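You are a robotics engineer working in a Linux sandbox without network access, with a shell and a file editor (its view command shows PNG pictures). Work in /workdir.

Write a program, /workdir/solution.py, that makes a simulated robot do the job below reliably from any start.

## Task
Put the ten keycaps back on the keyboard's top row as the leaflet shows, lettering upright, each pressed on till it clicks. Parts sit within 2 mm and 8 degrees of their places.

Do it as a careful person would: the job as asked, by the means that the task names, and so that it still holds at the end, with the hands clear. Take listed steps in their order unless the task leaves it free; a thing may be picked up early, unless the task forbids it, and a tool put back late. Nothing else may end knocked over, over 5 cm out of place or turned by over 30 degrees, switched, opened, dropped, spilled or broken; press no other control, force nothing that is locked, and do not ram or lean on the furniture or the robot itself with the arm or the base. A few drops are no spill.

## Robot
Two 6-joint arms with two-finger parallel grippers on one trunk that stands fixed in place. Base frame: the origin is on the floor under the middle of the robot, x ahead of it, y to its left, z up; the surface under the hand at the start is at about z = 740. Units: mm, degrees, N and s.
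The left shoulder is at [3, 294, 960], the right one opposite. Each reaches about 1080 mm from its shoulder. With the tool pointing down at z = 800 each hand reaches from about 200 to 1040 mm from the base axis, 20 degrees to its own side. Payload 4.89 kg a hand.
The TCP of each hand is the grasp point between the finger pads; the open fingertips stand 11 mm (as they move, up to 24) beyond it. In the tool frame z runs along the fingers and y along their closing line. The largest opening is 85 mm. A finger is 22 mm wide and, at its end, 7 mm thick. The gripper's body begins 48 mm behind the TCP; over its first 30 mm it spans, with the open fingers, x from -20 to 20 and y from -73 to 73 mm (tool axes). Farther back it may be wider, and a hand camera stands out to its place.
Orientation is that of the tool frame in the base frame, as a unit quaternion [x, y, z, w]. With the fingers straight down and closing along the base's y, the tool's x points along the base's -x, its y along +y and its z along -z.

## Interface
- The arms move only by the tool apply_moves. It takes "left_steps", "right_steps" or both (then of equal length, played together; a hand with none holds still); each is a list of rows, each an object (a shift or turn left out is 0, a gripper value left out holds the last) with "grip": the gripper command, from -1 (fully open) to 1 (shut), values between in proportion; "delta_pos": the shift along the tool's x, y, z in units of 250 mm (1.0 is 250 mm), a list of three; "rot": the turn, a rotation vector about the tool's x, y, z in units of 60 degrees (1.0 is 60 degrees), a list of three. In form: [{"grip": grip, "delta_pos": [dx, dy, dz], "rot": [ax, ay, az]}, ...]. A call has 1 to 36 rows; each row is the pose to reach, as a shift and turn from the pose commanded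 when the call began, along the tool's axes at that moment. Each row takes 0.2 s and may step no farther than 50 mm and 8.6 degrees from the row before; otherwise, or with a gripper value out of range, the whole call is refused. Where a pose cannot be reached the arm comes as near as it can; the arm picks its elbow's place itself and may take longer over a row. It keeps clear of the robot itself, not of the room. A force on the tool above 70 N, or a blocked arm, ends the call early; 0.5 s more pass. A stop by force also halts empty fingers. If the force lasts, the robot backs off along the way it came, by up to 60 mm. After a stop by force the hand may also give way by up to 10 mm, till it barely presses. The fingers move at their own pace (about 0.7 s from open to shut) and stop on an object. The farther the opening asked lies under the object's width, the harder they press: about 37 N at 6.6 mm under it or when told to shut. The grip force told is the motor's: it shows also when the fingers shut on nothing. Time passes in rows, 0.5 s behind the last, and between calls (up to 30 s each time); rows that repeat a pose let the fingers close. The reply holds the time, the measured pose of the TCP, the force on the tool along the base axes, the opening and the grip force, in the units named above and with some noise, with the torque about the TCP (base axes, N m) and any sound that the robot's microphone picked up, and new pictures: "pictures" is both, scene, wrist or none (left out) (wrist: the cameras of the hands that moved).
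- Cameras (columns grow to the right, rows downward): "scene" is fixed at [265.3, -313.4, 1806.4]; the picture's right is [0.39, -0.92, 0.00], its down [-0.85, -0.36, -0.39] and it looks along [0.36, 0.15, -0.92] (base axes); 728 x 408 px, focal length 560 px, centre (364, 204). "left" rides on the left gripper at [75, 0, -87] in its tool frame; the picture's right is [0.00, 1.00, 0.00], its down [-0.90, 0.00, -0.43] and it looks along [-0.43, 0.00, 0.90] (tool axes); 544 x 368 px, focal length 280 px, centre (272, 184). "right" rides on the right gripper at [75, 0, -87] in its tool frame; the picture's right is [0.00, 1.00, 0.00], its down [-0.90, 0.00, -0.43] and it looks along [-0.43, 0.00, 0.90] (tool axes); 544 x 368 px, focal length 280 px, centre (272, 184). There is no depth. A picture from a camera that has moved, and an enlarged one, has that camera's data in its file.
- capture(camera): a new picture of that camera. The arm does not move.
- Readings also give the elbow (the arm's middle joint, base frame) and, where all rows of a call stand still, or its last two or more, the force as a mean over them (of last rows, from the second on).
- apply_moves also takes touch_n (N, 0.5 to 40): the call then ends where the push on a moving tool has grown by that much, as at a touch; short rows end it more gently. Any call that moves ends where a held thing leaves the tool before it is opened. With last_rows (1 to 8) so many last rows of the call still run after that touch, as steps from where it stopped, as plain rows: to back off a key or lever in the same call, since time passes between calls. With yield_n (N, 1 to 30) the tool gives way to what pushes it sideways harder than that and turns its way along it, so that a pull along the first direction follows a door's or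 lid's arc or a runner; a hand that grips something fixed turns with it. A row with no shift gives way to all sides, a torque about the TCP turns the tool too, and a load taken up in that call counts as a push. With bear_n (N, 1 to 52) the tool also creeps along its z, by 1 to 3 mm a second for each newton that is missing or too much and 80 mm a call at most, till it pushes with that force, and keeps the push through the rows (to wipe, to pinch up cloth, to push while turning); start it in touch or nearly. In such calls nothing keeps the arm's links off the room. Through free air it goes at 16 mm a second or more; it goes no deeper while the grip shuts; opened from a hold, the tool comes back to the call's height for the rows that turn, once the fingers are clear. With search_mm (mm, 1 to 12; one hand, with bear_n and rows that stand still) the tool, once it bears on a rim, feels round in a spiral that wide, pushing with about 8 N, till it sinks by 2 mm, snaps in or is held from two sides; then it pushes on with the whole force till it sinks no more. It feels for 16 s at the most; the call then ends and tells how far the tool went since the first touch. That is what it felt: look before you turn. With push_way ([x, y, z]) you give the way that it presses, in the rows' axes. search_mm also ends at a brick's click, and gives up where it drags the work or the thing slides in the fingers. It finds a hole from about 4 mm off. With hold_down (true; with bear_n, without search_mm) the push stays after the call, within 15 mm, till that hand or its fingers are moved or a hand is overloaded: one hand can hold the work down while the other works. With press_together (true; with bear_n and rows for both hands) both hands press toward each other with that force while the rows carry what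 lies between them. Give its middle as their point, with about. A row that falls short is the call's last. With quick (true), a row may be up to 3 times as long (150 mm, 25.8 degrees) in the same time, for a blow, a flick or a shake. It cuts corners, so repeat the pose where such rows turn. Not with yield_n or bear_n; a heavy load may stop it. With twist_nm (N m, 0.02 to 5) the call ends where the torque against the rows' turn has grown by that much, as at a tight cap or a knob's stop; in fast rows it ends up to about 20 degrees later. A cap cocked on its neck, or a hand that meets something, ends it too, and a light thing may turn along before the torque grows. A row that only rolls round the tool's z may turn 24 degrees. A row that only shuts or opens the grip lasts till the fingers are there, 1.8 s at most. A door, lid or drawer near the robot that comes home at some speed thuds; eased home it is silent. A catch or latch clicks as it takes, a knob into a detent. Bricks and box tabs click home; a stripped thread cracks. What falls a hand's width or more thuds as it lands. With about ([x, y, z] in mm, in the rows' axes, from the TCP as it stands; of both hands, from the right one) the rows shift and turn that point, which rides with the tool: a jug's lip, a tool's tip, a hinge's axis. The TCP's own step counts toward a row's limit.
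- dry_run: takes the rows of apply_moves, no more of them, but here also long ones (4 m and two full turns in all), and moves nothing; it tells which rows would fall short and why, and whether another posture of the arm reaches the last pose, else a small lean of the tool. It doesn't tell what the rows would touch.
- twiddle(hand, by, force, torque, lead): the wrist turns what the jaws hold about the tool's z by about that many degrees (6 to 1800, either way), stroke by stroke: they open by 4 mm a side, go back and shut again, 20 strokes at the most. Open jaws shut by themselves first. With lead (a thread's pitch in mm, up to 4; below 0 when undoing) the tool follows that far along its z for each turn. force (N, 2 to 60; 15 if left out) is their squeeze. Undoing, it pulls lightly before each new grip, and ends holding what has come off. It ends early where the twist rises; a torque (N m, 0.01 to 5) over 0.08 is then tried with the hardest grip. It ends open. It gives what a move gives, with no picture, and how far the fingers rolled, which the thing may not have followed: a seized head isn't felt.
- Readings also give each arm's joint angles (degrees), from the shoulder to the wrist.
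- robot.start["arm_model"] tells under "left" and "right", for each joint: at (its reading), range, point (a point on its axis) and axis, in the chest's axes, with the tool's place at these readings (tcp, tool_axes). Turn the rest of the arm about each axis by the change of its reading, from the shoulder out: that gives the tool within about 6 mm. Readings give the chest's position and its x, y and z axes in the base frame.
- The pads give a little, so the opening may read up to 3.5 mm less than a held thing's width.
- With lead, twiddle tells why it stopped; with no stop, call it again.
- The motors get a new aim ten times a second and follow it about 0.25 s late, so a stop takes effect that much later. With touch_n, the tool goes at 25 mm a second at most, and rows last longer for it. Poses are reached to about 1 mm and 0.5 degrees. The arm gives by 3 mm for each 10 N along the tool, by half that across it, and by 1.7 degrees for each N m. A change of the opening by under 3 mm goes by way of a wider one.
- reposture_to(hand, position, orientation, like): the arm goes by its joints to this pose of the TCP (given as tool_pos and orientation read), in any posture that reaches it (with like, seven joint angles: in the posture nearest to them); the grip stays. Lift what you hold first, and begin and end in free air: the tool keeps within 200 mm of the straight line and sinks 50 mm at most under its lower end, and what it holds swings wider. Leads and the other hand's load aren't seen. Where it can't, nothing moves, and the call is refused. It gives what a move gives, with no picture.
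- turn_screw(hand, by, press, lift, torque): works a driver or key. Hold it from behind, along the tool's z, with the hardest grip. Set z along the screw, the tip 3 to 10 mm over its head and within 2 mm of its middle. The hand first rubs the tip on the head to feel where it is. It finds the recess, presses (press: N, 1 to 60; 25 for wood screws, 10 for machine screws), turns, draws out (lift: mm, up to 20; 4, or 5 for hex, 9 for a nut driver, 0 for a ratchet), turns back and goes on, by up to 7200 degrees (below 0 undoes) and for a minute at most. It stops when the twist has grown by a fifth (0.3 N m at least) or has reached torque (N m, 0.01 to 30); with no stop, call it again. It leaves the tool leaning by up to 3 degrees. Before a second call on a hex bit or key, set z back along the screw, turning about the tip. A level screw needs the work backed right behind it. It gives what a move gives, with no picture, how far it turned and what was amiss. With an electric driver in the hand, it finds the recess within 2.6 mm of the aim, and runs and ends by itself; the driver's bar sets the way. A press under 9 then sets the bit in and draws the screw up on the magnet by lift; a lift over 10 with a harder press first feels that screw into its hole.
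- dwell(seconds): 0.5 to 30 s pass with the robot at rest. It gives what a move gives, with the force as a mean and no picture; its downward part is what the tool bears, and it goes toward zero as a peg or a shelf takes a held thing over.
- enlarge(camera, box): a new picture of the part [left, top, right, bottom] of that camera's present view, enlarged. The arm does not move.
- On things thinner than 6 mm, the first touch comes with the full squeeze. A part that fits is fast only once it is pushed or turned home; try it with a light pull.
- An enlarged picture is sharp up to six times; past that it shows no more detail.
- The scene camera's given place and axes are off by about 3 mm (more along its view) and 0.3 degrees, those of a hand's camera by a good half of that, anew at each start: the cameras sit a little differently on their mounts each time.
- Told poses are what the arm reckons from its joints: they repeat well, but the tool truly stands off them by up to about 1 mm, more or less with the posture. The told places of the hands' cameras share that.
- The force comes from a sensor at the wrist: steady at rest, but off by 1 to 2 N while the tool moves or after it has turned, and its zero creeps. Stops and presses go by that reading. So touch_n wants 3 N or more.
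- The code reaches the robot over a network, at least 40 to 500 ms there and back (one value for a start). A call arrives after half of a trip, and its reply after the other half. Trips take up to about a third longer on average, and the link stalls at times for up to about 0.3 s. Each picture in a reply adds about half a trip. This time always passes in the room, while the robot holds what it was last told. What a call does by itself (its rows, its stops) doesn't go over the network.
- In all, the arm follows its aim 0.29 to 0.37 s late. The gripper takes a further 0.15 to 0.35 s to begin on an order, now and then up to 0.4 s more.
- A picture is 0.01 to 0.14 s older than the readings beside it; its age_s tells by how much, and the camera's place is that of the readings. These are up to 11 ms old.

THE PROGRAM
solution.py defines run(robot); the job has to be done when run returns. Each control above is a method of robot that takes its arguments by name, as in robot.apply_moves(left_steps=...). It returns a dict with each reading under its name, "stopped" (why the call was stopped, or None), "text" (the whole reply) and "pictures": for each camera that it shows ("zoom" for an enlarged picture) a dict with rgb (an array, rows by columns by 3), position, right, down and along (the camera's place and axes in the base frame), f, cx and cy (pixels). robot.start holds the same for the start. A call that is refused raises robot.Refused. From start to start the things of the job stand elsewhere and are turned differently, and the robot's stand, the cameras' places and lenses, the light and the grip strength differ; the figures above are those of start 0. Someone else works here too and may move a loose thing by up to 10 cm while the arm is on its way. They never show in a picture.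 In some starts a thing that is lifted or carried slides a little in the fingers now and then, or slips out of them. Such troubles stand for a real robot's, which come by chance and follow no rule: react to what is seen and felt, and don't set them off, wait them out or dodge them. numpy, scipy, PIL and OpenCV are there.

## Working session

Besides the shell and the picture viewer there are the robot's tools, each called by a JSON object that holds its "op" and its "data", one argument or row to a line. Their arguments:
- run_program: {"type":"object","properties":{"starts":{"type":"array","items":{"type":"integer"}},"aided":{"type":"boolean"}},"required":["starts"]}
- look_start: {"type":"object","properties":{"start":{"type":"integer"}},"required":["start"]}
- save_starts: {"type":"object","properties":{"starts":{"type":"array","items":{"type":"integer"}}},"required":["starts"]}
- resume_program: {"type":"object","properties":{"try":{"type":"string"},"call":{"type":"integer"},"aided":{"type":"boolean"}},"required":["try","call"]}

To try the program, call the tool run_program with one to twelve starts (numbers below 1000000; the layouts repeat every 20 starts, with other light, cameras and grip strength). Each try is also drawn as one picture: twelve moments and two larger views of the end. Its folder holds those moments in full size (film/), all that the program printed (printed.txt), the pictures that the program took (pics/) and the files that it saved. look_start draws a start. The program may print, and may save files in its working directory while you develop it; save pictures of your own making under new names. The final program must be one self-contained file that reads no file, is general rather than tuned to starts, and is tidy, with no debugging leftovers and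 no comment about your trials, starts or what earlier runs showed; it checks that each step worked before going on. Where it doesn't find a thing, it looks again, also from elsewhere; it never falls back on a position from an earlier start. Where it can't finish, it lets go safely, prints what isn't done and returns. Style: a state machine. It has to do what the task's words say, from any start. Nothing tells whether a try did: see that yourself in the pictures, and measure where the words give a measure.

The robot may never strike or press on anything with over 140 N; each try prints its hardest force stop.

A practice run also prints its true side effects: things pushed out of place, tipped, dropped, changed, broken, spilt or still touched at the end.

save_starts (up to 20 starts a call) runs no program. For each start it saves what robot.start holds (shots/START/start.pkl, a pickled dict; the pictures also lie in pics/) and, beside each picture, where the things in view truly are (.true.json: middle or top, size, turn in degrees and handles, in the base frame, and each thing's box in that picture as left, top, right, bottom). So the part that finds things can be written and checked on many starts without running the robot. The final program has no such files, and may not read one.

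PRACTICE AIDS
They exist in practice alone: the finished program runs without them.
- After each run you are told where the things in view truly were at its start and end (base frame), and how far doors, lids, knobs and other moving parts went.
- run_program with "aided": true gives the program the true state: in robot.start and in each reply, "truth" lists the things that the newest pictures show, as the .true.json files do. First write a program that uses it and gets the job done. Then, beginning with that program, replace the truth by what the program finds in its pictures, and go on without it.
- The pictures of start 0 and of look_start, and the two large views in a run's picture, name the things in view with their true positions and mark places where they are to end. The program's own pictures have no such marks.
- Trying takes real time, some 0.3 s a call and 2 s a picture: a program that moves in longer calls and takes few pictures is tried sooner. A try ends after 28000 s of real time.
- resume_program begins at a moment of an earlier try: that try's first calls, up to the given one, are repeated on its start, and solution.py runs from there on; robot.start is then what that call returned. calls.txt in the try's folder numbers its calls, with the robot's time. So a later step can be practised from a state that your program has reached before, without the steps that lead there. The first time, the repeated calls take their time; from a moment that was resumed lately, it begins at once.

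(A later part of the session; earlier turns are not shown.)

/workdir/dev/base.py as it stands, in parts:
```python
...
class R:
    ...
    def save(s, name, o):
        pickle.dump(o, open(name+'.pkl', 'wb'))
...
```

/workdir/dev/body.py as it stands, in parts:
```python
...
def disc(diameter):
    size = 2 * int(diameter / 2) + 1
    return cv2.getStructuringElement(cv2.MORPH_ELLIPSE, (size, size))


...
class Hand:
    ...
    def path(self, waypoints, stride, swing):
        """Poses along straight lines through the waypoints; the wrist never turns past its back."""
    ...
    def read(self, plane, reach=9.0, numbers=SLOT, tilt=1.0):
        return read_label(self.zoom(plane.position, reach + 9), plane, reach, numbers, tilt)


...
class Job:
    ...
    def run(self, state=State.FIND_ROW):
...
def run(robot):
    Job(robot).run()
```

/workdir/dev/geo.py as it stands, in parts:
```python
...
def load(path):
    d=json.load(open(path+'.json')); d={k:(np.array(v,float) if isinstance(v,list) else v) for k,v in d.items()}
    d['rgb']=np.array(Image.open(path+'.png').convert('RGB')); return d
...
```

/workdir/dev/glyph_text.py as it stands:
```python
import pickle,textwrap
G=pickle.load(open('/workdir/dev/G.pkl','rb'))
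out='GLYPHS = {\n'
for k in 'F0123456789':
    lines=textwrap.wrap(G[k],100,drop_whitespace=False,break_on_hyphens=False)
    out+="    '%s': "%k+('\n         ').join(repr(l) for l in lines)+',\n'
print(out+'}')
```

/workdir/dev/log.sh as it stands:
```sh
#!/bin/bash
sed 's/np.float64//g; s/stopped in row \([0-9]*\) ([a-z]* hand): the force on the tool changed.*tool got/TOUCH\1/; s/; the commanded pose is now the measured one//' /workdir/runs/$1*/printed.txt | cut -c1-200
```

{"op": "run_program", "data": {
  "starts": [0,1,2,3]
}}

```text
start 0: the program ran to its end; ended at 919 s after 539 calls; force stops 0; side effects: none; picture: runs/011_start0/film.png
truly, at the start (base frame, mm): function one keycap middle [559.0, -124.0, 745.0], turned -163.0 degrees; function two keycap middle [487.0, -397.0, 745.0], turned 40.0 degrees; function three keycap middle [797.0, -360.0, 745.0], turned 147.0 degrees; function four keycap middle [800.0, -11.0, 745.0], turned -79.0 degrees; function five keycap middle [785.0, -319.0, 745.0], turned -109.0 degrees; function six keycap middle [872.0, 211.0, 745.0], turned 179.0 degrees; function seven keycap middle [709.0, 95.0, 745.0], turned -162.0 degrees; function eight keycap middle [657.0, -546.0, 745.0], turned -176.0 degrees; function nine keycap middle [858.0, -462.0, 745.0], turned 29.0 degrees; function ten keycap middle [821.0, 123.0, 745.0], turned 125.0 degrees; grey keycap tray middle [665.0, -387.0, 744.0], turned -90.0 degrees; black keycap tray middle [635.0, 199.0, 744.0], turned -91.0 degrees; metal keyboard middle [680.0, -115.0, 755.0], turned -90.0 degrees; latte mug middle [990.0, -525.0, 807.0], turned -60.0 degrees; leaflet middle [931.0, -131.0, 873.0], turned -90.0 degrees
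truly, at the end (base frame, mm): function one keycap middle [732.0, -20.0, 765.0], turned -91.0 degrees; function two keycap middle [732.0, -39.0, 765.0], turned -90.0 degrees; function three keycap middle [732.0, -58.0, 765.0], turned -90.0 degrees; function four keycap middle [732.0, -77.0, 765.0], turned -90.0 degrees; function five keycap middle [732.0, -105.0, 765.0], turned -91.0 degrees; function six keycap middle [732.0, -124.0, 765.0], turned -90.0 degrees; function seven keycap middle [732.0, -144.0, 765.0], turned -91.0 degrees; function eight keycap middle [732.0, -163.0, 765.0], turned -90.0 degrees; function nine keycap middle [732.0, -191.0, 765.0], turned -90.0 degrees; function ten keycap middle [496.0, -108.0, 745.0], turned 180.0 degrees; grey keycap tray middle [665.0, -387.0, 744.0], turned -90.0 degrees; black keycap tray middle [635.0, 199.0, 744.0], turned -91.0 degrees; metal keyboard middle [679.0, -115.0, 755.0], turned -90.0 degrees
.02  0.2  15.03] [-0.013 -0.01  -1.   ] 179.0 0.981
DEV    right 839.4 [732.  -56.5 786.1] [0.2, -0.8, 0.1] 17.3 stopped in row 16 (right hand): the force on the tool changed by as much as was asked; the commanded pose now lies on the row's line, as far along as the tool got snap
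DEV   pushed [ 0.31 -0.04  0.48 -0.04 -0.33  0.17] True
DEV VERIFY 3 right t 842.9 call 496
DEV   verify [-0.16 -0.45  0.42 -0.3  -0.06 -0.21]
F3 is seated.
DEV CHOOSE 3 right t None call 497
DEV   grasps [(40, False, 38.4), (-50, True, 33.3), (130, True, 33.3)]
DEV APPROACH 2 right t None call 498
DEV   cap [ 486.3 -395.2  749.3] 40.0 0.3 0.999 [ 0.7  0.   0.7 -0.  -0.  -0. ]
DEV GRASP 2 right t None call 500
DEV   depth 7.8 [0.6, 0.3, 0.3]
DEV   gap 17.3 36.7 [0.7, -0.4, -0.2]
DEV CARRY 2 right t 857.6 call 504
DEV   held [-0.81 -0.49 15.86] [-0.002 -0.006 -1.   ] -0.2 0.995
DEV   neighbour [ 0.13 -1.45  0.62 -0.1  -0.35 -0.18]
DEV SEAT 2 right t None call 508
DEV   held [-0.45 -0.57 15.51] [-0.01  -0.011 -1.   ] -0.2 0.994
DEV    right 876.4 [732.3 -37.4 786.4] [0.1, 0.7, 1.1] 17.3 stopped in row 20 (right hand): the force on the tool changed by as much as was asked; the commanded pose now lies on the row's line, as far along as the tool got snap
DEV   pushed [-0.11  0.08  0.29 -0.08 -0.14  0.18] True
DEV VERIFY 2 right t 880.0 call 516
DEV   verify [ 0.03 -0.05 -0.42 -0.01 -0.18 -0.04]
F2 is seated.
DEV CHOOSE 2 right t None call 517
DEV   grasps [(17, False, 15.0), (-73, True, 3.1), (107, True, 3.1)]
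DEV APPROACH 1 right t None call 518
DEV   cap [ 558.7 -122.8  749.5] -162.9 0.7 0.999 [-0.8  0.7 -1.3  0.6  0.9  0.2]
DEV GRASP 1 right t None call 520
DEV   depth 8.0 [0.4, -0.6, 0.3]
DEV   gap 17.3 36.4 [0.7, -0.7, 0.0]
DEV CARRY 1 right t 897.6 call 526
DEV   held [ 0.64  0.24 15.63] [ 0.004 -0.025 -1.   ] 179.4 0.983
DEV   neighbour [-0.43 -1.29  0.61 -0.22  0.09 -0.01]
DEV SEAT 1 right t None call 529
DEV   held [ 1.02  0.34 15.04] [-0.004 -0.027 -1.   ] 179.3 0.982
DEV    right 911.4 [731.1 -17.7 786.2] [0.8, 0.3, 0.0] 17.3 stopped in row 15 (right hand): the force on the tool changed by as much as was asked; the commanded pose now lies on the row's line, as far along as the tool got snap
DEV   pushed [ 0.18 -0.43  0.54  0.24 -0.2  -0.07] True
DEV VERIFY 1 right t 914.6 call 537
DEV   verify [ 0.09  0.02 -0.22 -0.34  0.4  -0.5 ]
F1 is seated.
DEV CHOOSE 1 right t None call 538
DEV INSPECT 1 right t None call 538
DEV FINISH 1 right t None call 538
Not done: F10 not seated.

start 1: the program ran to its end; ended at 2450 s after 1296 calls; force stops 0; side effects: none; picture: runs/011_start1/film.png
truly, at the start (base frame, mm): function one keycap middle [398.0, 45.0, 745.0], turned 32.0 degrees; function two keycap middle [469.0, 6.0, 745.0], turned -45.0 degrees; function three keycap middle [367.0, 3.0, 745.0], turned -3.0 degrees; function four keycap middle [697.0, -25.0, 745.0], turned 74.0 degrees; function five keycap middle [681.0, -254.0, 745.0], turned -34.0 degrees; function six keycap middle [509.0, 414.0, 749.0], turned -116.0 degrees; function seven keycap middle [477.0, 156.0, 745.0], turned 7.0 degrees; function eight keycap middle [601.0, -209.0, 749.0], turned -115.0 degrees; function nine keycap middle [698.0, 77.0, 745.0],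 turned 152.0 degrees; function ten keycap middle [742.0, 272.0, 745.0], turned -80.0 degrees; black keycap tray middle [574.0, 356.0, 744.0], turned -86.0 degrees; grey keycap tray middle [542.0, -237.0, 744.0], turned -99.0 degrees; metal keyboard middle [580.0, 35.0, 755.0], turned -90.0 degrees; leaflet middle [859.0, 19.0, 873.0], turned -87.0 degrees; calculator middle [870.0, 455.0, 750.0], turned -78.0 degrees
truly, at the end (base frame, mm): function one keycap middle [406.0, 37.0, 745.0], turned 0.0 degrees; function two keycap middle [465.0, 5.0, 745.0], turned 0.0 degrees; function three keycap middle [362.0, -8.0, 745.0], turned 0.0 degrees; function four keycap middle [352.0, 89.0, 745.0], turned -180.0 degrees; function five keycap middle [414.0, 109.0, 745.0], turned 0.0 degrees; function six keycap middle [420.0, -35.0, 745.0], turned -180.0 degrees; function seven keycap middle [461.0, 67.0, 745.0], turned 0.0 degrees; function eight keycap middle [480.0, 68.0, 745.0], turned -4.0 degrees; function nine keycap middle [633.0, -41.0, 765.0], turned -90.0 degrees; function ten keycap middle [633.0, -60.0, 765.0], turned -90.0 degrees; grey keycap tray middle [542.0, -237.0, 744.0], turned -99.0 degrees; black keycap tray middle [574.0, 356.0, 744.0], turned -86.0 degrees
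.6 749.4] 0.7 0.8 0.999 [-0.5  0.4  0.   0.2  0.9  0.5]
DEV GRASP 1 left t None call 1235
DEV   depth 7.8 [-0.2, 0.4, 0.6]
DEV   gap 17.3 20.4 [-0.1, -0.2, 0.7]
DEV CARRY 1 left t 2336.4 call 1241
DEV SET_DOWN 1 left t None call 1243
DEV    left 2351.0 [407.   36.8 765.7] [-0.3, -0.1, 0.1] 17.3 stopped in row 10 (left hand): the force on the tool changed by as much as was asked; the commanded pose now lies on the row's line, as far along as the tool got None
DEV CHOOSE 1 left t 2354.1 call 1248
DEV   grasps [(0, False, 20.6), (-90, True, 19.3), (90, True, 19.3)]
DEV APPROACH 1 left t None call 1249
DEV   cap [407.4  37.  749.4] 0.6 1.1 0.999 [-0.2  0.   0.2 -0.2  0.   0.5]
DEV GRASP 1 left t None call 1251
DEV   depth 7.6 [-0.5, -0.4, 0.0]
DEV   gap 17.3 21.2 [-0.6, -0.3, 2.6]
DEV CARRY 1 left t 2368.2 call 1257
DEV SET_DOWN 1 left t None call 1259
DEV    left 2382.5 [406.9  36.8 765.9] [-0.1, 0.2, 0.8] 17.3 stopped in row 11 (left hand): the force on the tool changed by as much as was asked; the commanded pose now lies on the row's line, as far along as the tool got None
DEV CHOOSE 1 left t 2385.6 call 1264
DEV   grasps [(0, False, 20.8), (90, True, 19.0), (-90, True, 19.0)]
DEV APPROACH 1 left t None call 1265
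DEV   cap [408.   36.8 749.2] -0.3 1.3 0.999 [ 0.3 -0.3 -0.2 -0.1  0.   0.1]
DEV GRASP 1 left t None call 1267
DEV   depth 8.3 [0.0, 0.0, 0.4]
DEV   gap 17.3 20.9 [0.2, 0.2, 0.5]
DEV CARRY 1 left t 2398.7 call 1272
DEV SET_DOWN 1 left t None call 1274
DEV    left 2413.0 [407.9  37.  765.2] [-0.3, -0.5, 0.2] 17.3 stopped in row 11 (left hand): the force on the tool changed by as much as was asked; the commanded pose now lies on the row's line, as far along as the tool got None
DEV CHOOSE 1 left t 2416.5 call 1279
DEV   grasps [(0, False, 20.7), (-90, True, 18.9), (90, True, 18.9)]
DEV APPROACH 1 left t None call 1280
DEV   cap [407.5  37.2 749.5] 0.8 1.0 0.999 [-0.6  0.4  0.2  0.5  0.6  0.4]
DEV GRASP 1 left t None call 1282
DEV   depth 8.5 [0.1, -0.5, -0.2]
DEV   gap 17.3 20.8 [-0.1, -0.4, -0.2]
DEV CARRY 1 left t 2429.7 call 1288
DEV SET_DOWN 1 left t None call 1290
DEV    left 2443.8 [407.5  36.9 765.4] [-0.1, 0.1, 0.3] 17.3 stopped in row 9 (left hand): the force on the tool changed by as much as was asked; the commanded pose now lies on the row's line, as far along as the tool got None
DEV CHOOSE 1 left t 2446.9 call 1295
DEV INSPECT 1 left t 2446.9 call 1295
DEV FINISH 1 left t 2446.9 call 1295
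Not done: F1, F2, F3, F4, F5, F6, F7 not seated.

start 2: the program ran to its end; ended at 1655 s after 835 calls; force stops 0; side effects: none; picture: runs/011_start2/film.png
truly, at the start (base frame, mm): function one keycap middle [482.0, -35.0, 745.0], turned 171.0 degrees; function two keycap middle [778.0, -436.0, 745.0], turned 84.0 degrees; function three keycap middle [538.0, -379.0, 749.0], turned 55.0 degrees; function four keycap middle [738.0, -203.0, 745.0], turned 99.0 degrees; function five keycap middle [835.0, -356.0, 745.0], turned 67.0 degrees; function six keycap middle [409.0, -40.0, 745.0], turned -177.0 degrees; function seven keycap middle [737.0, -40.0, 745.0], turned -62.0 degrees; function eight keycap middle [730.0, -328.0, 745.0], turned -53.0 degrees; function nine keycap middle [745.0, -103.0, 745.0], turned 34.0 degrees; function ten keycap middle [849.0, 192.0, 745.0], turned 157.0 degrees; black keycap tray middle [615.0, 157.0, 744.0], turned -90.0 degrees; grey keycap tray middle [584.0, -393.0, 744.0], turned -99.0 degrees; metal keyboard middle [630.0, -115.0, 755.0], turned -90.0 degrees; leaflet middle [886.0, -95.0, 873.0], turned -91.0 degrees
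truly, at the end (base frame, mm): function one keycap middle [682.0, -20.0, 768.0], turned -89.0 degrees; function two keycap middle [682.0, -39.0, 765.0], turned -90.0 degrees; function three keycap middle [682.0, -58.0, 765.0], turned -90.0 degrees; function four keycap middle [682.0, -77.0, 765.0], turned -91.0 degrees; function five keycap middle [682.0, -106.0, 765.0], turned -90.0 degrees; function six keycap middle [682.0, -125.0, 765.0], turned -90.0 degrees; function seven keycap middle [682.0, -144.0, 765.0], turned -90.0 degrees; function eight keycap middle [682.0, -163.0, 765.0], turned -90.0 degrees; function nine keycap middle [682.0, -191.0, 765.0], turned -90.0 degrees; function ten keycap middle [668.0, -11.0, 760.0], turned 179.0 degrees; grey keycap tray middle [584.0, -393.0, 744.0], turned -99.0 degrees; metal keyboard middle [629.0, -115.0, 755.0], turned -90.0 degrees; black keycap tray middle [615.0, 157.0, 744.0], turned -90.0 degrees
 line, as far along as the tool got None
DEV CHOOSE 1 right t 1573.3 call 792
DEV   grasps [(1, False, 57.7), (-89, True, 26.4), (91, True, 26.4)]
DEV APPROACH 1 right t None call 793
DEV   cap [ 477.8 -114.7  749. ] 179.9 1.0 0.999 [ 0.5 -0.2 -1.2  1.   1.5 -0.9]
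DEV GRASP 1 right t None call 795
DEV   depth 7.4 [-0.1, -0.2, -0.2]
DEV   gap 17.3 31.4 [0.3, 0.1, -0.2]
DEV CARRY 1 right t 1590.8 call 801
DEV   held [ 1.1   0.38 15.68] [-0.008 -0.027 -1.   ] 179.5 0.98
DEV   neighbour [-1.53 -0.22 -0.15 -0.09  0.19 -0.36]
DEV SEAT 1 right t None call 804
DEV   held [ 1.03  0.29 15.67] [-0.012 -0.028 -1.   ] 179.3 0.982
DEV    right 1609.5 [681.9 -17.8 789.3] [0.6, 0.3, 1.2] 17.3 stopped in row 17 (right hand): the force on the tool changed by as much as was asked; the commanded pose now lies on the row's line, as far along as the tool got None
DEV   pushed [ 0.25  0.1   3.78  0.03 -0.33 -0.47] False
DEV CARRY 1 right t 1611.6 call 811
DEV   held [ 1.17  0.4  15.67] [-0.008 -0.033 -0.999] 179.4 0.981
DEV   neighbour [-1.38 -0.32 -0.06 -0.17  0.07 -0.31]
DEV SEAT 1 right t None call 814
DEV   held [ 1.32  0.41 15.37] [-0.011 -0.026 -1.   ] 179.3 0.983
DEV    right 1626.8 [682.3 -17.8 789.4] [0.1, 0.0, 2.0] 17.3 stopped in row 17 (right hand): the force on the tool changed by as much as was asked; the commanded pose now lies on the row's line, as far along as the tool got None
DEV   pushed [ 0.35  0.53  4.07  0.28 -0.12  0.31] False
DEV CARRY 1 right t 1629.0 call 821
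DEV   held [ 1.23  0.18 15.66] [-0.012 -0.032 -0.999] 179.4 0.981
DEV   neighbour [-1.68 -0.34 -0.34 -0.12  0.18 -0.35]
DEV SEAT 1 right t None call 824
DEV   held [ 1.35  0.25 16.11] [-0.007 -0.022 -1.   ] 179.3 0.985
DEV    right 1644.2 [682.2 -17.1 789.5] [0.3, 0.2, 1.8] 17.3 stopped in row 16 (right hand): the force on the tool changed by as much as was asked; the commanded pose now lies on the row's line, as far along as the tool got None
DEV   pushed [ 0.03  0.48  3.72  0.03 -0.08 -0.25] False
DEV    right 1646.0 [681.3 -17.3 806.1] [-0.7, -0.1, 0.0] 10.3 stopped in row 4 (right hand): the held thing left the tool; the commanded pose is now the measured one thud
SEAT was interrupted: stopped in row 4 (right hand): the held thing left the tool; the commanded pose is now the measured one
DEV RECOVER 1 right t 1646.0 call 831
F1 has slipped out of the fingers.
DEV CHOOSE 1 right t None call 834
DEV INSPECT 1 right t None call 834
DEV FINISH 1 right t None call 834
Not done: F1, F10 not seated.

start 3: the program ran to its end; ended at 955 s after 585 calls; force stops 0; side effects: none; picture: runs/011_start3/film.png
truly, at the start (base frame, mm): function one keycap middle [524.0, 296.0, 749.0], turned 109.0 degrees; function two keycap middle [516.0, 102.0, 745.0], turned 78.0 degrees; function three keycap middle [758.0, -328.0, 745.0], turned 178.0 degrees; function four keycap middle [482.0, -317.0, 745.0], turned -37.0 degrees; function five keycap middle [781.0, -275.0, 745.0], turned 18.0 degrees; function six keycap middle [688.0, 118.0, 745.0], turned 87.0 degrees; function seven keycap middle [452.0, 204.0, 749.0], turned 27.0 degrees; function eight keycap middle [523.0, -140.0, 745.0], turned -64.0 degrees; function nine keycap middle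 [419.0, -114.0, 745.0], turned -165.0 degrees; function ten keycap middle [504.0, -18.0, 745.0], turned 120.0 degrees; black keycap tray middle [533.0, 239.0, 744.0], turned -109.0 degrees; grey keycap tray middle [615.0, -337.0, 744.0], turned -90.0 degrees; metal keyboard middle [630.0, -65.0, 755.0], turned -90.0 degrees; leaflet middle [891.0, 18.0, 873.0], turned -95.0 degrees
truly, at the end (base frame, mm): function one keycap middle [682.0, 31.0, 765.0], turned -90.0 degrees; function two keycap middle [682.0, 12.0, 765.0], turned -89.0 degrees; function three keycap middle [682.0, -7.0, 765.0], turned -90.0 degrees; function four keycap middle [682.0, -26.0, 765.0], turned -90.0 degrees; function five keycap middle [682.0, -55.0, 765.0], turned -90.0 degrees; function six keycap middle [682.0, -74.0, 765.0], turned -90.0 degrees; function seven keycap middle [682.0, -93.0, 765.0], turned -90.0 degrees; function eight keycap middle [682.0, -112.0, 765.0], turned -90.0 degrees; function nine keycap middle [481.0, -65.0, 745.0], turned -180.0 degrees; function ten keycap middle [443.0, -73.0, 745.0], turned 87.0 degrees; black keycap tray middle [533.0, 239.0, 744.0], turned -109.0 degrees; grey keycap tray middle [615.0, -337.0, 744.0], turned -90.0 degrees; metal keyboard middle [629.0, -65.0, 755.0], turned -90.0 degrees
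one call 529
DEV   cap [515.1 103.2 748.5] 78.3 0.2 0.999 [ 2.3 -0.3  0.2 -0.2 -0.4  0. ]
DEV GRASP 2 left t None call 531
DEV   depth 7.7 [-0.1, 0.1, 0.6]
DEV   gap 17.5 25.6 [0.0, 0.3, 0.4]
DEV CARRY 2 left t 865.5 call 537
DEV   held [-0.96 -0.37 14.92] [-0.007 -0.01  -1.   ] -0.3 0.997
DEV   neighbour [ 0.49 -0.08  0.07 -0.11 -0.05 -0.45]
DEV SEAT 2 left t None call 541
DEV   held [-1.5  -0.02 15.7 ] [-0.004 -0.013 -1.   ] -0.3 0.998
DEV    left 883.4 [682.6  12.7 785.3] [-0.3, -0.1, 0.8] 17.5 stopped in row 21 (left hand): the force on the tool changed by as much as was asked; the commanded pose now lies on the row's line, as far along as the tool got snap
DEV   pushed [-0.01  0.17 -0.46  0.16  0.01  0.38] True
DEV VERIFY 2 left t 886.5 call 549
DEV   verify [ 0.31 -0.09 -0.95 -0.09 -0.22  0.33]
F2 is seated.
DEV CHOOSE 2 left t None call 550
DEV   grasps [(19, True, 0.4), (-71, False, 0.3), (109, False, 0.3)]
DEV APPROACH 1 left t None call 551
DEV   cap [523.7 297.  754. ] 109.0 1.3 0.999 [-0.  -1.1  1.6  0.9  1.   0.2]
DEV GRASP 1 left t None call 553
DEV   depth 8.4 [-0.2, -0.2, -0.6]
DEV   gap 17.3 21.2 [-0.4, -0.1, -0.4]
DEV SET_DOWN 1 left t 901.0 call 557
DEV    left 912.0 [471.8  -2.9 766.1] [0.2, 0.3, 0.8] 17.3 stopped in row 11 (left hand): the force on the tool changed by as much as was asked; the commanded pose now lies on the row's line, as far along as the tool got None
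DEV CHOOSE 1 left t 915.1 call 563
DEV   grasps [(-90, False, 26.5), (90, False, 26.5), (0, True, 20.2)]
DEV APPROACH 1 left t None call 564
DEV   cap [470.4  -2.9 749.1] 90.1 0.5 0.999 [-0.   0.5 -1.2 -1.3  0.6  0. ]
DEV GRASP 1 left t None call 566
DEV   depth 7.3 [0.2, 0.0, 0.3]
DEV   gap 17.3 20.5 [0.1, -0.2, 0.0]
DEV CARRY 1 left t 930.0 call 571
DEV   held [ 0.85  0.64 15.94] [-0.011 -0.013 -1.   ] 179.3 0.995
DEV   neighbour [-0.78 -0.54 -0.43  0.06 -0.1   0.39]
DEV SEAT 1 left t None call 575
DEV   held [ 0.55  1.03 16.27] [-0.007 -0.007 -1.   ] 179.5 0.998
DEV    left 947.4 [681.8  31.9 786.2] [0.0, 0.1, 0.5] 17.3 stopped in row 20 (left hand): the force on the tool changed by as much as was asked; the commanded pose now lies on the row's line, as far along as the tool got snap
DEV   pushed [-0.06 -0.81  0.35  0.25  0.1  -0.06] True
DEV VERIFY 1 left t 950.9 call 583
DEV   verify [-0.39 -0.82  0.17  0.04  0.28 -0.05]
F1 is seated.
DEV CHOOSE 1 left t None call 584
DEV INSPECT 1 left t None call 584
DEV FINISH 1 left t None call 584
Not done: F9, F10 not seated.
```

```bash
cd /workdir; ls runs; dev/log.sh 011_start0 | grep -v blob | head -70; echo ......; dev/log.sh 011_start1 | grep -v blob | head -70
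```

```text
002_start7
003_start0
004_start0
005_start0
006_start1
006_start11
006_start14
006_start16
006_start4
006_start8
007_start0
008_start5
009_start2
010_start2
011_start0
011_start1
011_start2
011_start3
DEV FIND_ROW None left t 0.0 call 0
DEV CALIBRATE None left t None call 6
DEV calibration [ 0.31 -0.54  3.09  0.02 -0.15 -0.06  0.63 -0.92  0.3 ] 28 [10, 3, 10, 5] 0.18
DEV right [1, 2, 3, 4, 5, 6, 7, 8, 9, 10] [731.83 -18.82 770.  ] -89.87
DEV calibration [-0.43  0.16 -0.21  0.14 -0.06 -0.02  0.16  1.11 -0.22] 27 [10, 5, 9, 3] 0.21
DEV left [1, 2, 3, 4, 5, 6, 7, 8] [732.94 -18.98 770.  ] -90.09
DEV SURVEY None left t None call 52
DEV FEEL_TABLE None right t None call 108
DEV    right 103.5 [ 496.4 -108.4  764. ] [-1.1, -0.2, 0.5] 22.9 TOUCH17 None
DEV table -0.20000000000004547 [-1.1, -0.2, 0.5]
DEV    left 119.0 [ 497.2 -108.4  764.2] [0.0, -0.5, 0.6] 22.9 TOUCH18 None
DEV table 0.0 [0.0, -0.5, 0.6]
DEV CHOOSE None left t 120.6 call 117
DEV   grasps [(-55, False, 15.6), (35, True, -1.6), (125, False, -10.0)]
DEV APPROACH 10 left t None call 122
DEV   cap [820.9 124.2 750.5] 124.9 0.7 0.999 [-0.5 -0.6  0.3  0.3 -0.2 -0.1]
DEV GRASP 10 left t None call 124
DEV   depth 8.2 [0.7, -1.1, 0.3]
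DEV   gap 17.3 36.8 [0.4, -0.8, 0.3]
DEV SET_DOWN 10 left t 141.7 call 130
DEV    left 154.1 [ 496.6 -107.7  766.4] [-0.5, 0.0, 0.1] 17.3 TOUCH10 None
DEV CHOOSE 10 left t 157.2 call 136
DEV   grasps [(0, False, 30.5), (-90, True, 20.6), (90, True, 20.6)]
DEV APPROACH 10 right t None call 138
DEV   cap [ 494.1 -107.3  750.4] 180.0 0.6 0.999 [-0.1 -0.6  0.1  0.1 -0.3 -0.3]
DEV GRASP 10 right t None call 140
DEV   depth 7.8 [-0.1, -1.1, 1.1]
DEV   gap 17.3 37.1 [0.7, -0.8, 0.6]
DEV CARRY 10 right t 177.1 call 146
DEV SET_DOWN 10 right t None call 149
DEV    right 191.8 [ 496.6 -107.8  766.8] [0.7, 0.3, 0.7] 17.3 TOUCH9 None
DEV CHOOSE 10 right t 195.4 call 154
DEV   grasps [(0, False, 29.8), (90, True, 20.7), (-90, True, 20.7)]
DEV APPROACH 10 right t None call 155
DEV   cap [ 495.2 -107.   750.3] 179.9 0.6 0.999 [-0.4 -0.7 -0.2  0.2 -0.4  0.2]
DEV GRASP 10 right t None call 157
DEV   depth 8.0 [-0.2, 0.9, 0.1]
DEV   gap 17.3 33.7 [0.2, 0.3, 0.4]
DEV CARRY 10 right t 209.7 call 163
DEV SET_DOWN 10 right t None call 167
DEV    right 227.3 [ 496.6 -107.8  766.6] [0.4, 0.3, 0.9] 17.3 TOUCH10 None
DEV CHOOSE 10 right t 230.5 call 173
DEV   grasps [(0, False, 30.1), (90, True, 20.5), (-90, True, 20.5)]
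DEV APPROACH 10 right t None call 174
DEV   cap [ 494.5 -107.   750.3] 179.7 0.6 0.999 [ 0.  -0.7  0.   0.1  0.  -0. ]
DEV GRASP 10 right t None call 176
DEV   depth 8.3 [-0.3, -0.3, 0.5]
DEV   gap 17.3 37.3 [-0.6, 0.4, 0.2]
DEV CARRY 10 right t 245.1 call 182
DEV SET_DOWN 10 right t None call 185
DEV    right 261.6 [ 496.8 -107.7  766. ] [0.0, 0.7, 0.0] 17.3 TOUCH11 None
DEV CHOOSE 10 right t 264.7 call 191
DEV   grasps [(0, False, 29.3), (90, True, 20.3), (-90, True, 20.3)]
DEV APPROACH 10 right t None call 192
DEV   cap [ 494.7 -106.8  750.3] 179.9 0.7 0.999 [ 0.6  0.3  0.3 -0.1 -0.3 -0. ]
DEV GRASP 10 right t None call 194
DEV   depth 8.3 [-0.2, 0.5, 0.4]
DEV   gap 17.3 36.6 [-0.7, 1.0, 1.2]
DEV CARRY 10 right t 279.6 call 200
DEV SET_DOWN 10 right t None call 203
DEV    right 295.8 [ 496.2 -108.   766.6] [-0.1, 0.9, -0.8] 17.3 TOUCH10 None
DEV CHOOSE 10 right t 298.8 call 209
DEV   grasps [(0, False, 30.1), (-90, True, 20.9), (90, True, 20.9)]
DEV APPROACH 10 right t None call 210
DEV   cap [ 494.8 -107.   750.4] 179.7 0.7 0.999 [-0.4 -1.  -0.2 -0.1 -0.4 -0.7]
DEV GRASP 10 right t None call 212
DEV   depth 8.3 [-0.9, 0.3, 0.1]
DEV   gap 17.3 36.8 [0.2, 0.4, 0.6]
DEV CARRY 10 right t 313.4 call 218
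DEV SET_DOWN 10 right t None call 221
......
DEV FIND_ROW None left t 0.0 call 0
DEV CALIBRATE None left t None call 6
DEV calibration [-0.98 -1.31  1.25 -0.45 -0.02 -0.01 -1.67  0.2  -0.08] 28 [10, 3, 10, 5] 0.16
DEV right [1, 2, 3, 4, 5, 6, 7, 8, 9, 10] [633.27 130.67 770.  ] -89.9
DEV calibration [ 0.81  0.23 -0.84 -0.02  0.05  0.02  0.2   0.06 -0.04] 27 [10, 5, 9, 3] 0.19
DEV left [1, 2, 3, 4, 5, 6, 7, 8, 9, 10] [633.33 130.47 770.  ] -89.95
DEV SURVEY None left t None call 52
DEV FEEL_TABLE None right t None call 99
DEV    right 89.9 [460.1  67.  763.8] [0.2, -0.3, 0.6] 22.8 TOUCH17 None
DEV table -0.40000000000009095 [0.2, -0.3, 0.6]
DEV    left 105.3 [459.   67.4 764.2] [0.3, 0.5, 0.2] 22.8 TOUCH17 None
DEV table 0.0 [0.3, 0.5, 0.2]
DEV CHOOSE None left t 106.8 call 108
DEV   grasps [(-80, False, 14.5), (100, False, 9.6), (10, True, 8.8)]
DEV APPROACH 10 left t None call 109
DEV   cap [742.6 271.9 750.7] -79.6 0.4 0.999 [ 1.   0.5  0.7 -0.8 -0.  -0.1]
DEV GRASP 10 left t None call 111
DEV   depth 7.5 [0.1, -0.2, -0.1]
DEV   gap 17.3 20.9 [0.0, -0.1, 0.0]
DEV CARRY 10 left t 123.7 call 117
DEV   held [-1.91  0.96 16.57] [-0.013  0.007 -1.   ] -0.1 0.989
DEV   neighbour [ 0.16  0.29  1.2   0.09 -0.22  0.05]
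DEV SEAT 10 left t None call 121
DEV   held [-1.86  1.09 16.3 ] [-0.018  0.005 -1.   ] -0.1 0.991
DEV    left 143.3 [632.8 -57.7 787.5] [0.7, -0.5, 0.6] 17.3 TOUCH20 snap
DEV   pushed [-0.24  0.2   0.05  0.09 -0.33  0.05] True
DEV VERIFY 10 left t 146.3 call 129
DEV   verify [-0.16 -0.2  -0.03 -0.55  0.15 -0.15]
F10 is seated.
DEV CHOOSE 10 left t None call 130
DEV   grasps [(-28, False, 7.9), (62, True, 1.8), (-118, True, 1.8)]
DEV APPROACH 9 left t None call 131
DEV   cap [698.9  77.5 750.1] 152.3 0.6 0.999 [-0.5  0.1 -0.5 -0.3  0.2  0.1]
DEV GRASP 9 left t None call 133
DEV   depth 7.1 [0.5, 0.2, 0.3]
DEV   gap 17.3 20.3 [0.1, 0.0, 2.4]
DEV CARRY 9 left t 163.0 call 139
DEV   held [ 3.08 -0.03 15.83] [-0.015 -0.007 -1.   ] 179.5 0.968
DEV   neighbour [ 0.7  -0.58  1.04  0.24 -0.03 -0.13]
DEV SEAT 9 left t None call 143
DEV   held [ 3.35 -0.06 15.64] [-0.016 -0.012 -1.   ] 179.5 0.971
DEV    left 179.7 [632.9 -39.4 787.5] [0.4, -0.5, 0.1] 17.3 TOUCH19 snap
DEV   pushed [ 0.99  0.13  0.8  -0.39 -0.61  0.32] True
DEV VERIFY 9 left t 183.1 call 151
DEV   verify [-0.06  0.23 -0.26 -0.27  0.75 -0.35]
F9 is seated.
DEV CHOOSE 9 left t None call 152
DEV   grasps [(65, False, 1.0), (-115, False, 1.0), (-25, True, 1.0)]
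DEV APPROACH 8 right t None call 154
DEV   cap [ 601.5 -208.4  753. ] -114.9 0.9 0.999 [ 0.4 -1.2  0.  -0.1  0.3 -0. ]
DEV GRASP 8 right t None call 156
DEV   depth 8.5 [0.0, 0.0, 0.4]
DEV   gap 17.3 20.7 [0.0, 0.1, 0.1]
DEV CARRY 8 right t 202.0 call 162
DEV   held [ 2.67 -0.65 15.13] [-0.012 -0.024 -1.   ] 179.7 0.979
DEV   neighbour [-0.29 -0.04  0.53  0.03  0.5  -0.28]
DEV SEAT 8 right t None call 165
DEV   held [ 2.24 -0.92 15.17] [-0.006 -0.021 -1.   ] 179.6 0.979
DEV    right 214.3 [632.4 -10.1 785.3] [0.1, 0.3, 0.6] 17.7 TOUCH20 snap
DEV   pushed [ 0.08  0.25 -0.39  0.16  0.22 -0.1 ] True
DEV VERIFY 8 right t 217.4 call 171
DEV   verify [-0.43  0.06 -0.36 -0.47  0.72 -0.57]
F8 is seated.
DEV CHOOSE 8 right t None call 172
DEV   grasps [(7, False, 9.2), (-83, True, 1.5), (97, True, 1.5)]
DEV APPROACH 7 left t None call 175
DEV   cap [477.8 156.7 749.4] 7.2 0.9 0.999 [ 0.4  0.4 -0.9 -0.3 -0.9  0.1]
DEV GRASP 7 left t None call 177
DEV   depth 7.7 [0.0, -0.1, -0.4]
DEV   gap 17.3 20.7 [0.3, -0.1, 0.2]
```

```bash
cd /workdir && dev/log.sh 011_start3 | grep -v blob | head -90; echo ......; dev/log.sh 011_start2 | grep -n -i "slip\|interrupt\|seated\|left the\|thud\|slots\|DEV left\|DEV right"
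```

```text
DEV FIND_ROW None left t 0.0 call 0
DEV CALIBRATE None left t None call 6
DEV calibration [-0.11 -0.15  0.52 -0.03  0.11  0.04 -2.03  0.1  -0.06] 28 [10, 3, 10, 5] 0.19
DEV right [1, 2, 3, 4, 5, 6, 7, 8, 9, 10] [681.7   30.72 770.  ] -89.92
DEV calibration [ 0.82  1.09  2.63  0.31  0.07  0.02  0.06  0.61 -0.  ] 27 [10, 5, 9, 3] 0.21
DEV left [1, 2, 3, 4, 5, 6, 7, 8, 9, 10] [682.31  30.66 770.  ] -89.93
DEV SURVEY None left t None call 52
DEV FEEL_TABLE None right t None call 102
DEV    right 93.0 [478.2 -76.8 763.7] [-0.2, -0.2, 0.5] 22.8 TOUCH19 None
DEV table -0.5 [-0.2, -0.2, 0.5]
DEV    left 108.5 [478.5 -76.4 763.9] [-0.2, 0.3, 0.6] 22.8 TOUCH19 None
DEV table -0.3000000000000682 [-0.2, 0.3, 0.6]
DEV CHOOSE None left t 110.0 call 111
DEV   grasps [(-60, False, 5.6), (120, False, 5.6), (30, True, 13.4)]
DEV APPROACH 10 left t None call 112
DEV   cap [502.9 -17.6 749.8] 120.4 0.9 0.999 [ 0.7 -1.  -0.6  0.2 -0.7 -0. ]
DEV GRASP 10 left t None call 114
DEV   depth 8.0 [0.0, 0.2, 0.1]
DEV   gap 17.3 20.6 [0.0, 0.0, 0.3]
DEV CARRY 10 left t 122.6 call 118
DEV SET_DOWN 10 left t None call 122
DEV    left 138.5 [479.7 -64.7 766.1] [0.1, -0.4, 0.0] 17.3 TOUCH11 None
DEV CHOOSE 10 left t 142.0 call 127
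DEV   grasps [(0, False, 21.7), (90, True, 19.7), (-90, True, 19.7)]
DEV APPROACH 10 right t None call 129
DEV   cap [477.8 -64.6 749.7] 179.8 0.5 0.999 [ 0.2  0.  -0.2 -0.6  0.   0. ]
DEV GRASP 10 right t None call 131
DEV   depth 8.0 [-0.1, 0.0, 0.5]
DEV   gap 17.3 20.5 [-0.1, -0.8, 0.5]
DEV CARRY 10 right t 161.0 call 137
DEV SET_DOWN 10 right t None call 140
DEV    right 175.8 [480.4 -64.6 765.7] [-0.2, 0.4, -0.2] 17.3 TOUCH12 None
DEV CHOOSE 10 right t 178.9 call 145
DEV   grasps [(-1, False, 21.5), (89, True, 19.2), (-91, True, 19.2)]
DEV APPROACH 10 right t None call 146
DEV   cap [477.6 -64.5 749.7] 179.6 0.4 0.999 [ 0.4 -0.2  0.2 -0.7 -0.1  0.1]
DEV GRASP 10 right t None call 148
DEV   depth 8.2 [-0.4, 0.0, -0.6]
DEV   gap 17.5 20.4 [-1.0, -0.4, -0.8]
DEV CARRY 10 right t 189.7 call 152
DEV SET_DOWN 10 right t None call 155
DEV    right 203.4 [480.2 -65.1 765.6] [0.2, -0.5, 0.6] 17.3 TOUCH10 None
DEV CHOOSE 10 right t 206.5 call 160
DEV   grasps [(0, False, 21.1), (-90, True, 19.4), (90, True, 19.4)]
DEV APPROACH 10 right t None call 161
DEV   cap [478.8 -65.  749.7] 179.2 0.4 0.999 [-0.9 -0.5  0.1  0.3 -0.1 -0.9]
DEV GRASP 10 right t None call 163
DEV   depth 8.6 [-0.1, 0.0, -0.3]
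DEV   gap 17.3 20.4 [-0.5, -0.4, -0.3]
DEV CARRY 10 right t 217.9 call 167
DEV SET_DOWN 10 right t None call 170
DEV    right 232.1 [480.5 -65.  765.2] [-0.1, -0.5, 0.2] 17.3 TOUCH11 None
DEV CHOOSE 10 right t 235.4 call 175
DEV   grasps [(0, False, 21.1), (90, True, 19.3), (-90, True, 19.3)]
DEV APPROACH 10 right t None call 176
DEV   cap [478.2 -64.7 749.6] 179.5 0.5 0.999 [ 0.1 -0.3  0.  -0.2  0.1 -0.1]
DEV GRASP 10 right t None call 178
DEV   depth 7.7 [0.3, 0.2, -0.4]
DEV   gap 17.3 20.3 [0.1, -0.1, -0.2]
DEV    right 247.0 [480.2 -64.9 819.8] [-0.3, 0.9, -0.8] 10.8 stopped in row 5 (right hand): the held thing left the tool None
GRASP was interrupted: stopped in row 5 (right hand): the held thing left the tool
DEV RECOVER 10 right t 247.0 call 182
F10 has slipped out of the fingers.
DEV CHOOSE 10 right t None call 185
DEV SEARCH 10 right t None call 185
DEV CHOOSE 10 right t None call 195
DEV   grasps [(16, False, 61.5), (-74, True, 38.0), (106, True, 38.0)]
DEV APPROACH 9 right t None call 196
DEV   cap [ 418.1 -113.8  749.4] -164.7 0.2 0.999 [-0.4  0.4 -2.  -0.   0.4 -0.3]
DEV GRASP 9 right t None call 198
DEV   depth 8.4 [0.0, 0.4, 0.1]
DEV   gap 17.3 20.2 [-0.4, 0.4, -0.3]
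DEV CARRY 9 right t 267.4 call 202
DEV SET_DOWN 9 right t None call 205
DEV    right 281.9 [480.2 -65.4 765.2] [0.4, 0.0, 0.2] 17.3 TOUCH11 None
DEV CHOOSE 9 right t 285.4 call 210
DEV   grasps [(0, False, 21.0), (-90, True, 25.6), (90, True, 25.6)]
DEV APPROACH 9 right t None call 211
DEV   cap [479.7 -65.3 749.1] 179.8 0.4 0.999 [ 0.1 -0.1 -0.3 -0.3  0.1 -0.4]
DEV GRASP 9 right t None call 213
DEV   depth 8.2 [-0.2, -0.3, -0.8]
DEV   gap 17.5 25.2 [-0.4, 0.1, -0.3]
DEV CARRY 9 right t 296.8 call 217
DEV SET_DOWN 9 right t None call 220
DEV    right 311.0 [479.7 -65.  764.9] [0.2, -0.1, 0.2] 17.3 TOUCH11 None
DEV CHOOSE 9 right t 313.9 call 225
DEV   grasps [(0, False, 21.6), (-90, True, 25.1), (90, True, 25.1)]
DEV APPROACH 9 right t None call 226
DEV   cap [479.7 -64.9 749.1] -179.9 0.5 0.999 [-0.5 -0.3  0.1 -0.3 -0.2 -0. ]
DEV GRASP 9 right t None call 228
......
4:DEV right [1, 2, 3, 4, 5, 6, 7, 8, 9, 10] [681.97 -18.98 770.  ] -89.82
6:DEV left [1, 2, 3, 4, 5, 6, 7, 8, 9, 10] [682.15 -20.02 770.  ] -89.98
47:DEV    left 200.8 [682.5 -36.8 820.1] [0.5, 1.7, -0.3] 3.1 stopped in row 11 (left hand): the held thing left the tool None
48:CARRY was interrupted: stopped in row 11 (left hand): the held thing left the tool
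50:F10 has slipped out of the fingers.
85:F9 is seated.
102:F8 is seated.
119:F7 is seated.
136:F6 is seated.
153:F5 is seated.
179:F4 is seated.
205:F3 is seated.
259:F2 is seated.
558:DEV    right 1646.0 [681.3 -17.3 806.1] [-0.7, -0.1, 0.0] 10.3 stopped in row 4 (right hand): the held thing left the tool thud
559:SEAT was interrupted: stopped in row 4 (right hand): the held thing left the tool
561:F1 has slipped out of the fingers.
565:Not done: F1, F10 not seated.
```

```bash
cd /workdir && cat > dev/load.py <<'EOF'
"""Offline access to the solution's classes, the checkpoints and the pictures of a run."""
import json, glob, pickle, os, subprocess
import numpy as np, cv2
from PIL import Image
src = open('/workdir/dev/head.py').read() + subprocess.check_output(['python3', '/workdir/dev/glyph_text.py'], text=True) + open('/workdir/dev/body.py').read() + open('/workdir/dev/harness.py').read()
exec(compile(src, 'sol_src', 'exec'))

def picture(path):
    d = json.load(open(path + '.json'))
    d['rgb'] = np.array(Image.open(path + '.png').convert('RGB'))
    return d

def checkpoints(run_name):
    f = open(f'/workdir/runs/{run_name}/checkpoints.pkl', 'rb'); out = []
    while True:
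        try: out.append(pickle.load(f)[:2])
        except EOFError: return out

def mont(ims, cols, out, scale=1):
    ims = [Image.fromarray(np.ascontiguousarray(i)) if isinstance(i, np.ndarray) else i for i in ims]
    if scale != 1: ims = [i.resize((int(i.width * scale), int(i.height * scale)), Image.LANCZOS) for i in ims]
    w = max(i.width for i in ims); h = max(i.height for i in ims)
    im = Image.new('RGB', (w * cols, h * ((len(ims) + cols - 1) // cols)))
    for k, i in enumerate(ims): im.paste(i, ((k % cols) * w, (k // cols) * h))
    im.save(out)
EOF
ls runs/011_start3 | head; ls runs/011_start3/pics | grep png | sed -n '20,60p' | tr '\n' ' '; cat runs/011_start3/pics/$(ls runs/011_start3/pics | grep zoom.json | head -1); sed -n 110,125p runs/011_start3/calls.txt
```

```text
calls.txt
checkpoints.pkl
ck_a140678281923920.npz
ck_a140678281924304.npz
ck_a140678281924784.npz
ck_a140678281926896.npz
ck_a140678281933040.npz
film
film.png
map.png
071_zoom.png 072_zoom.png 073_zoom.png 074_zoom.png 075_zoom.png 076_zoom.png 081_left.png 082_zoom.png 083_zoom.png 084_zoom.png 085_zoom.png 089_left.png 090_zoom.png 091_zoom.png 092_zoom.png 093_zoom.png 094_zoom.png 097_left.png 098_zoom.png 099_zoom.png 100_zoom.png 101_zoom.png 106_right.png 107_zoom.png 110_right.png 114_right.png 130_zoom.png 139_zoom.png 140_zoom.png 151_zoom.png 161_zoom.png 162_zoom.png 172_zoom.png 179_zoom.png 180_zoom.png 189_zoom.png 196_zoom.png 197_zoom.png 206_zoom.png 214_right.png 217_right.png {"position": [663.8, -64.0, 1096.7], "right": [0.0003, 1.0, 0.0009], "down": [0.9026, -0.0006, 0.4304], "along": [0.4304, 0.0006, -0.9026], "f": 1678.5, "cx": 1239.7, "cy": 394.8, "age_s": 0.11}110 108.5 s apply_moves
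111 110.0 s apply_moves
112 110.2 s dry_run
113 112.9 s apply_moves
114 113.0 s enlarge
115 116.1 s apply_moves
116 119.5 s apply_moves
117 120.8 s apply_moves
118 122.6 s apply_moves
119 127.5 s apply_moves
120 128.7 s apply_moves
121 128.7 s enlarge
122 128.9 s enlarge
123 133.7 s apply_moves
124 135.6 s apply_moves
125 138.5 s apply_moves
```

```bash
cd /workdir && cat > dev/t5.py <<'EOF'
from load import *
ims=[]
for r in ('011_start0','011_start1','011_start2','011_start3'):
    fs=sorted(glob.glob(f'/workdir/runs/{r}/pics/*_zoom.json'), key=lambda f:int(os.path.basename(f).split('_')[0]))
    got=[]
    for f in fs:
        d=json.load(open(f))
        if 905<d['position'][2]<910 and abs(d['along'][1])>0.3 or d['position'][2]<895:
            got.append(f[:-5])
    print(r,len(got),[os.path.basename(g)[:4] for g in got[:14]])
    for g in got[:8]:
        im=picture(g)['rgb'].copy(); cv2.putText(im,r[4:]+' '+os.path.basename(g),(5,20),0,0.7,(255,255,0),2); ims.append(im)
mont(ims,8,'/workdir/v/a.png',0.45)
EOF
cd dev && python3 t5.py
```

```text
011_start0 61 ['143_', '173_', '174_', '194_', '195_', '214_', '215_', '235_', '236_', '255_', '256_', '274_', '275_', '294_']
011_start1 87 ['128_', '140_', '141_', '143_', '166_', '167_', '169_', '178_', '182_', '192_', '193_', '195_', '201_', '213_']
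011_start2 138 ['192_', '193_', '195_', '203_', '207_', '216_', '217_', '219_', '227_', '232_', '238_', '239_', '242_', '260_']
011_start3 70 ['130_', '139_', '140_', '161_', '162_', '179_', '180_', '196_', '197_', '235_', '236_', '251_', '252_', '268_']
```

View /workdir/v/a.png

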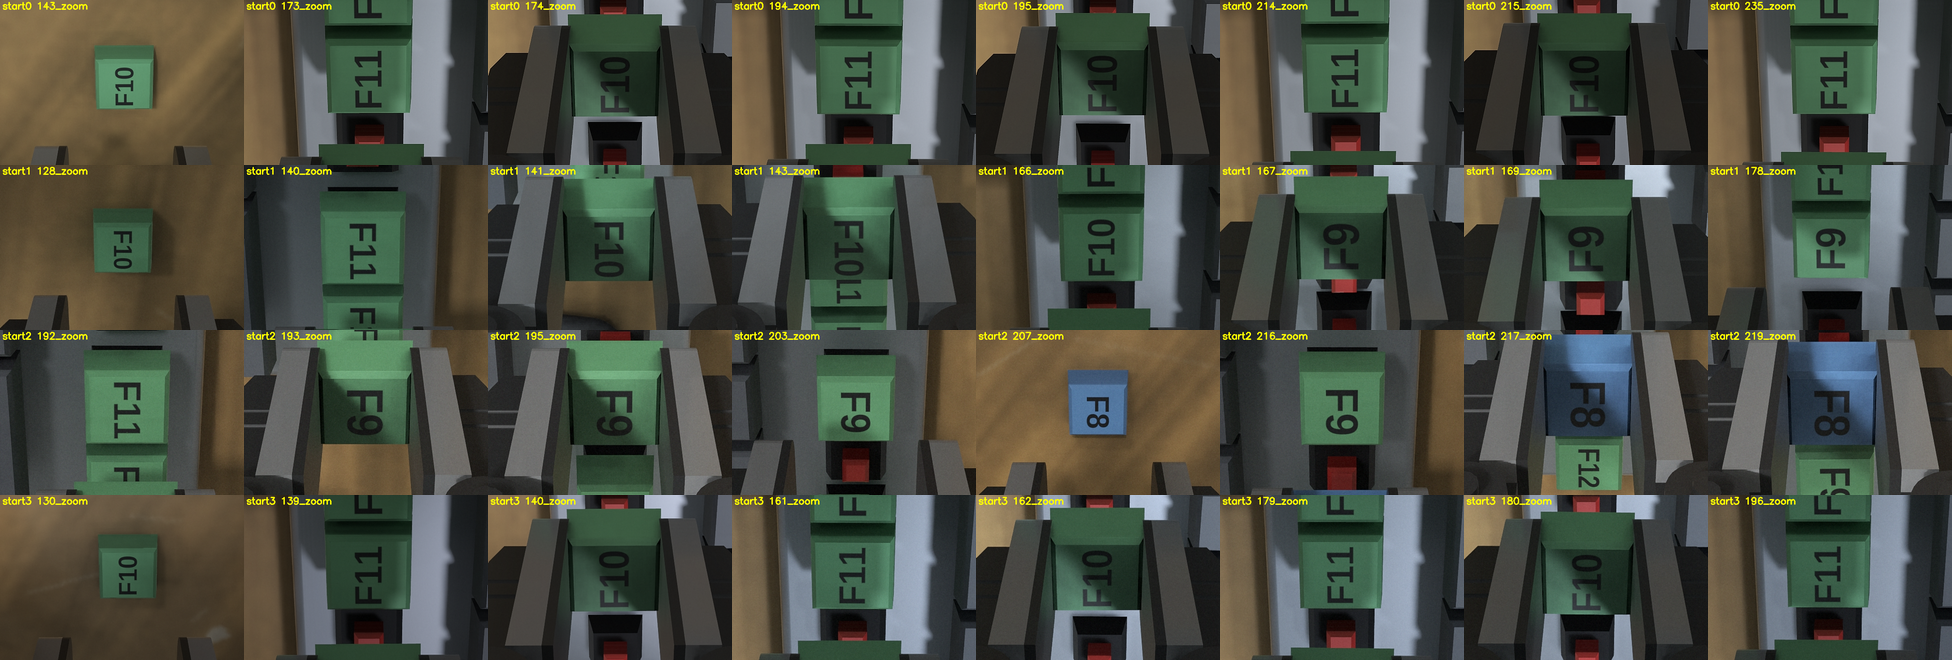

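```bash
cd /workdir && cat > dev/t6.py <<'EOF'
from load import *
ims=[]
items=[('011_start0','174'),('011_start3','140'),('011_start1','167'),('011_start2','217')]
for r in ('011_start0','011_start3'):
    fs=sorted(glob.glob(f'/workdir/runs/{r}/pics/*_zoom.json'), key=lambda f:int(os.path.basename(f).split('_')[0]))
    items.append((r,os.path.basename(fs[-2]).split('_')[0]))
for r,n in items:
    p=picture(f'/workdir/runs/{r}/pics/{n}_zoom'); rgb=cv2.GaussianBlur(p['rgb'].astype(np.float32),(0,0),1.2)[60:320,140:410]
    scale=p['f']/125
    grey=rgb.max(2); lo=rgb.min(2)
    D=disc(3*scale)
    ink1=1-grey/(cv2.morphologyEx(grey,cv2.MORPH_CLOSE,D)+4)
    sat=(grey-lo)/(grey+2)
    top=cv2.morphologyEx(grey,cv2.MORPH_CLOSE,D)
    d=top-grey
    depth=cv2.GaussianBlur(cv2.dilate(d,disc(3*scale)),(0,0),0.7*scale)
    ink2=d/(np.maximum(depth,0.25*top))
    row=[np.uint8(np.clip(rgb*2,0,255))]+[np.dstack([np.uint8(np.clip(a*255,0,255))]*3) for a in (ink1,sat*1.5,ink2)]
    ims+=row
    print(r,n,rgb[150:200,100:170].reshape(-1,3).min(0).round(),np.percentile(rgb[150:200,100:170].reshape(-1,3),[10,90],axis=0).round().tolist())
mont(ims,8,'/workdir/v/a.png',0.9)
EOF
cd dev && python3 t6.py
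```

```text
011_start0 174 [27. 30. 29.] [[34.0, 45.0, 38.0], [83.0, 116.0, 93.0]]
011_start3 140 [29. 34. 34.] [[38.0, 47.0, 43.0], [76.0, 105.0, 88.0]]
011_start1 167 [18. 21. 20.] [[24.0, 29.0, 27.0], [107.0, 131.0, 106.0]]
011_start2 217 [21. 23. 22.] [[36.0, 49.0, 43.0], [62.0, 94.0, 76.0]]
011_start0 585 [3. 3. 3.] [[4.0, 4.0, 4.0], [139.0, 140.0, 137.0]]
011_start3 631 [6. 6. 7.] [[7.0, 7.0, 8.0], [97.0, 99.0, 99.0]]
```

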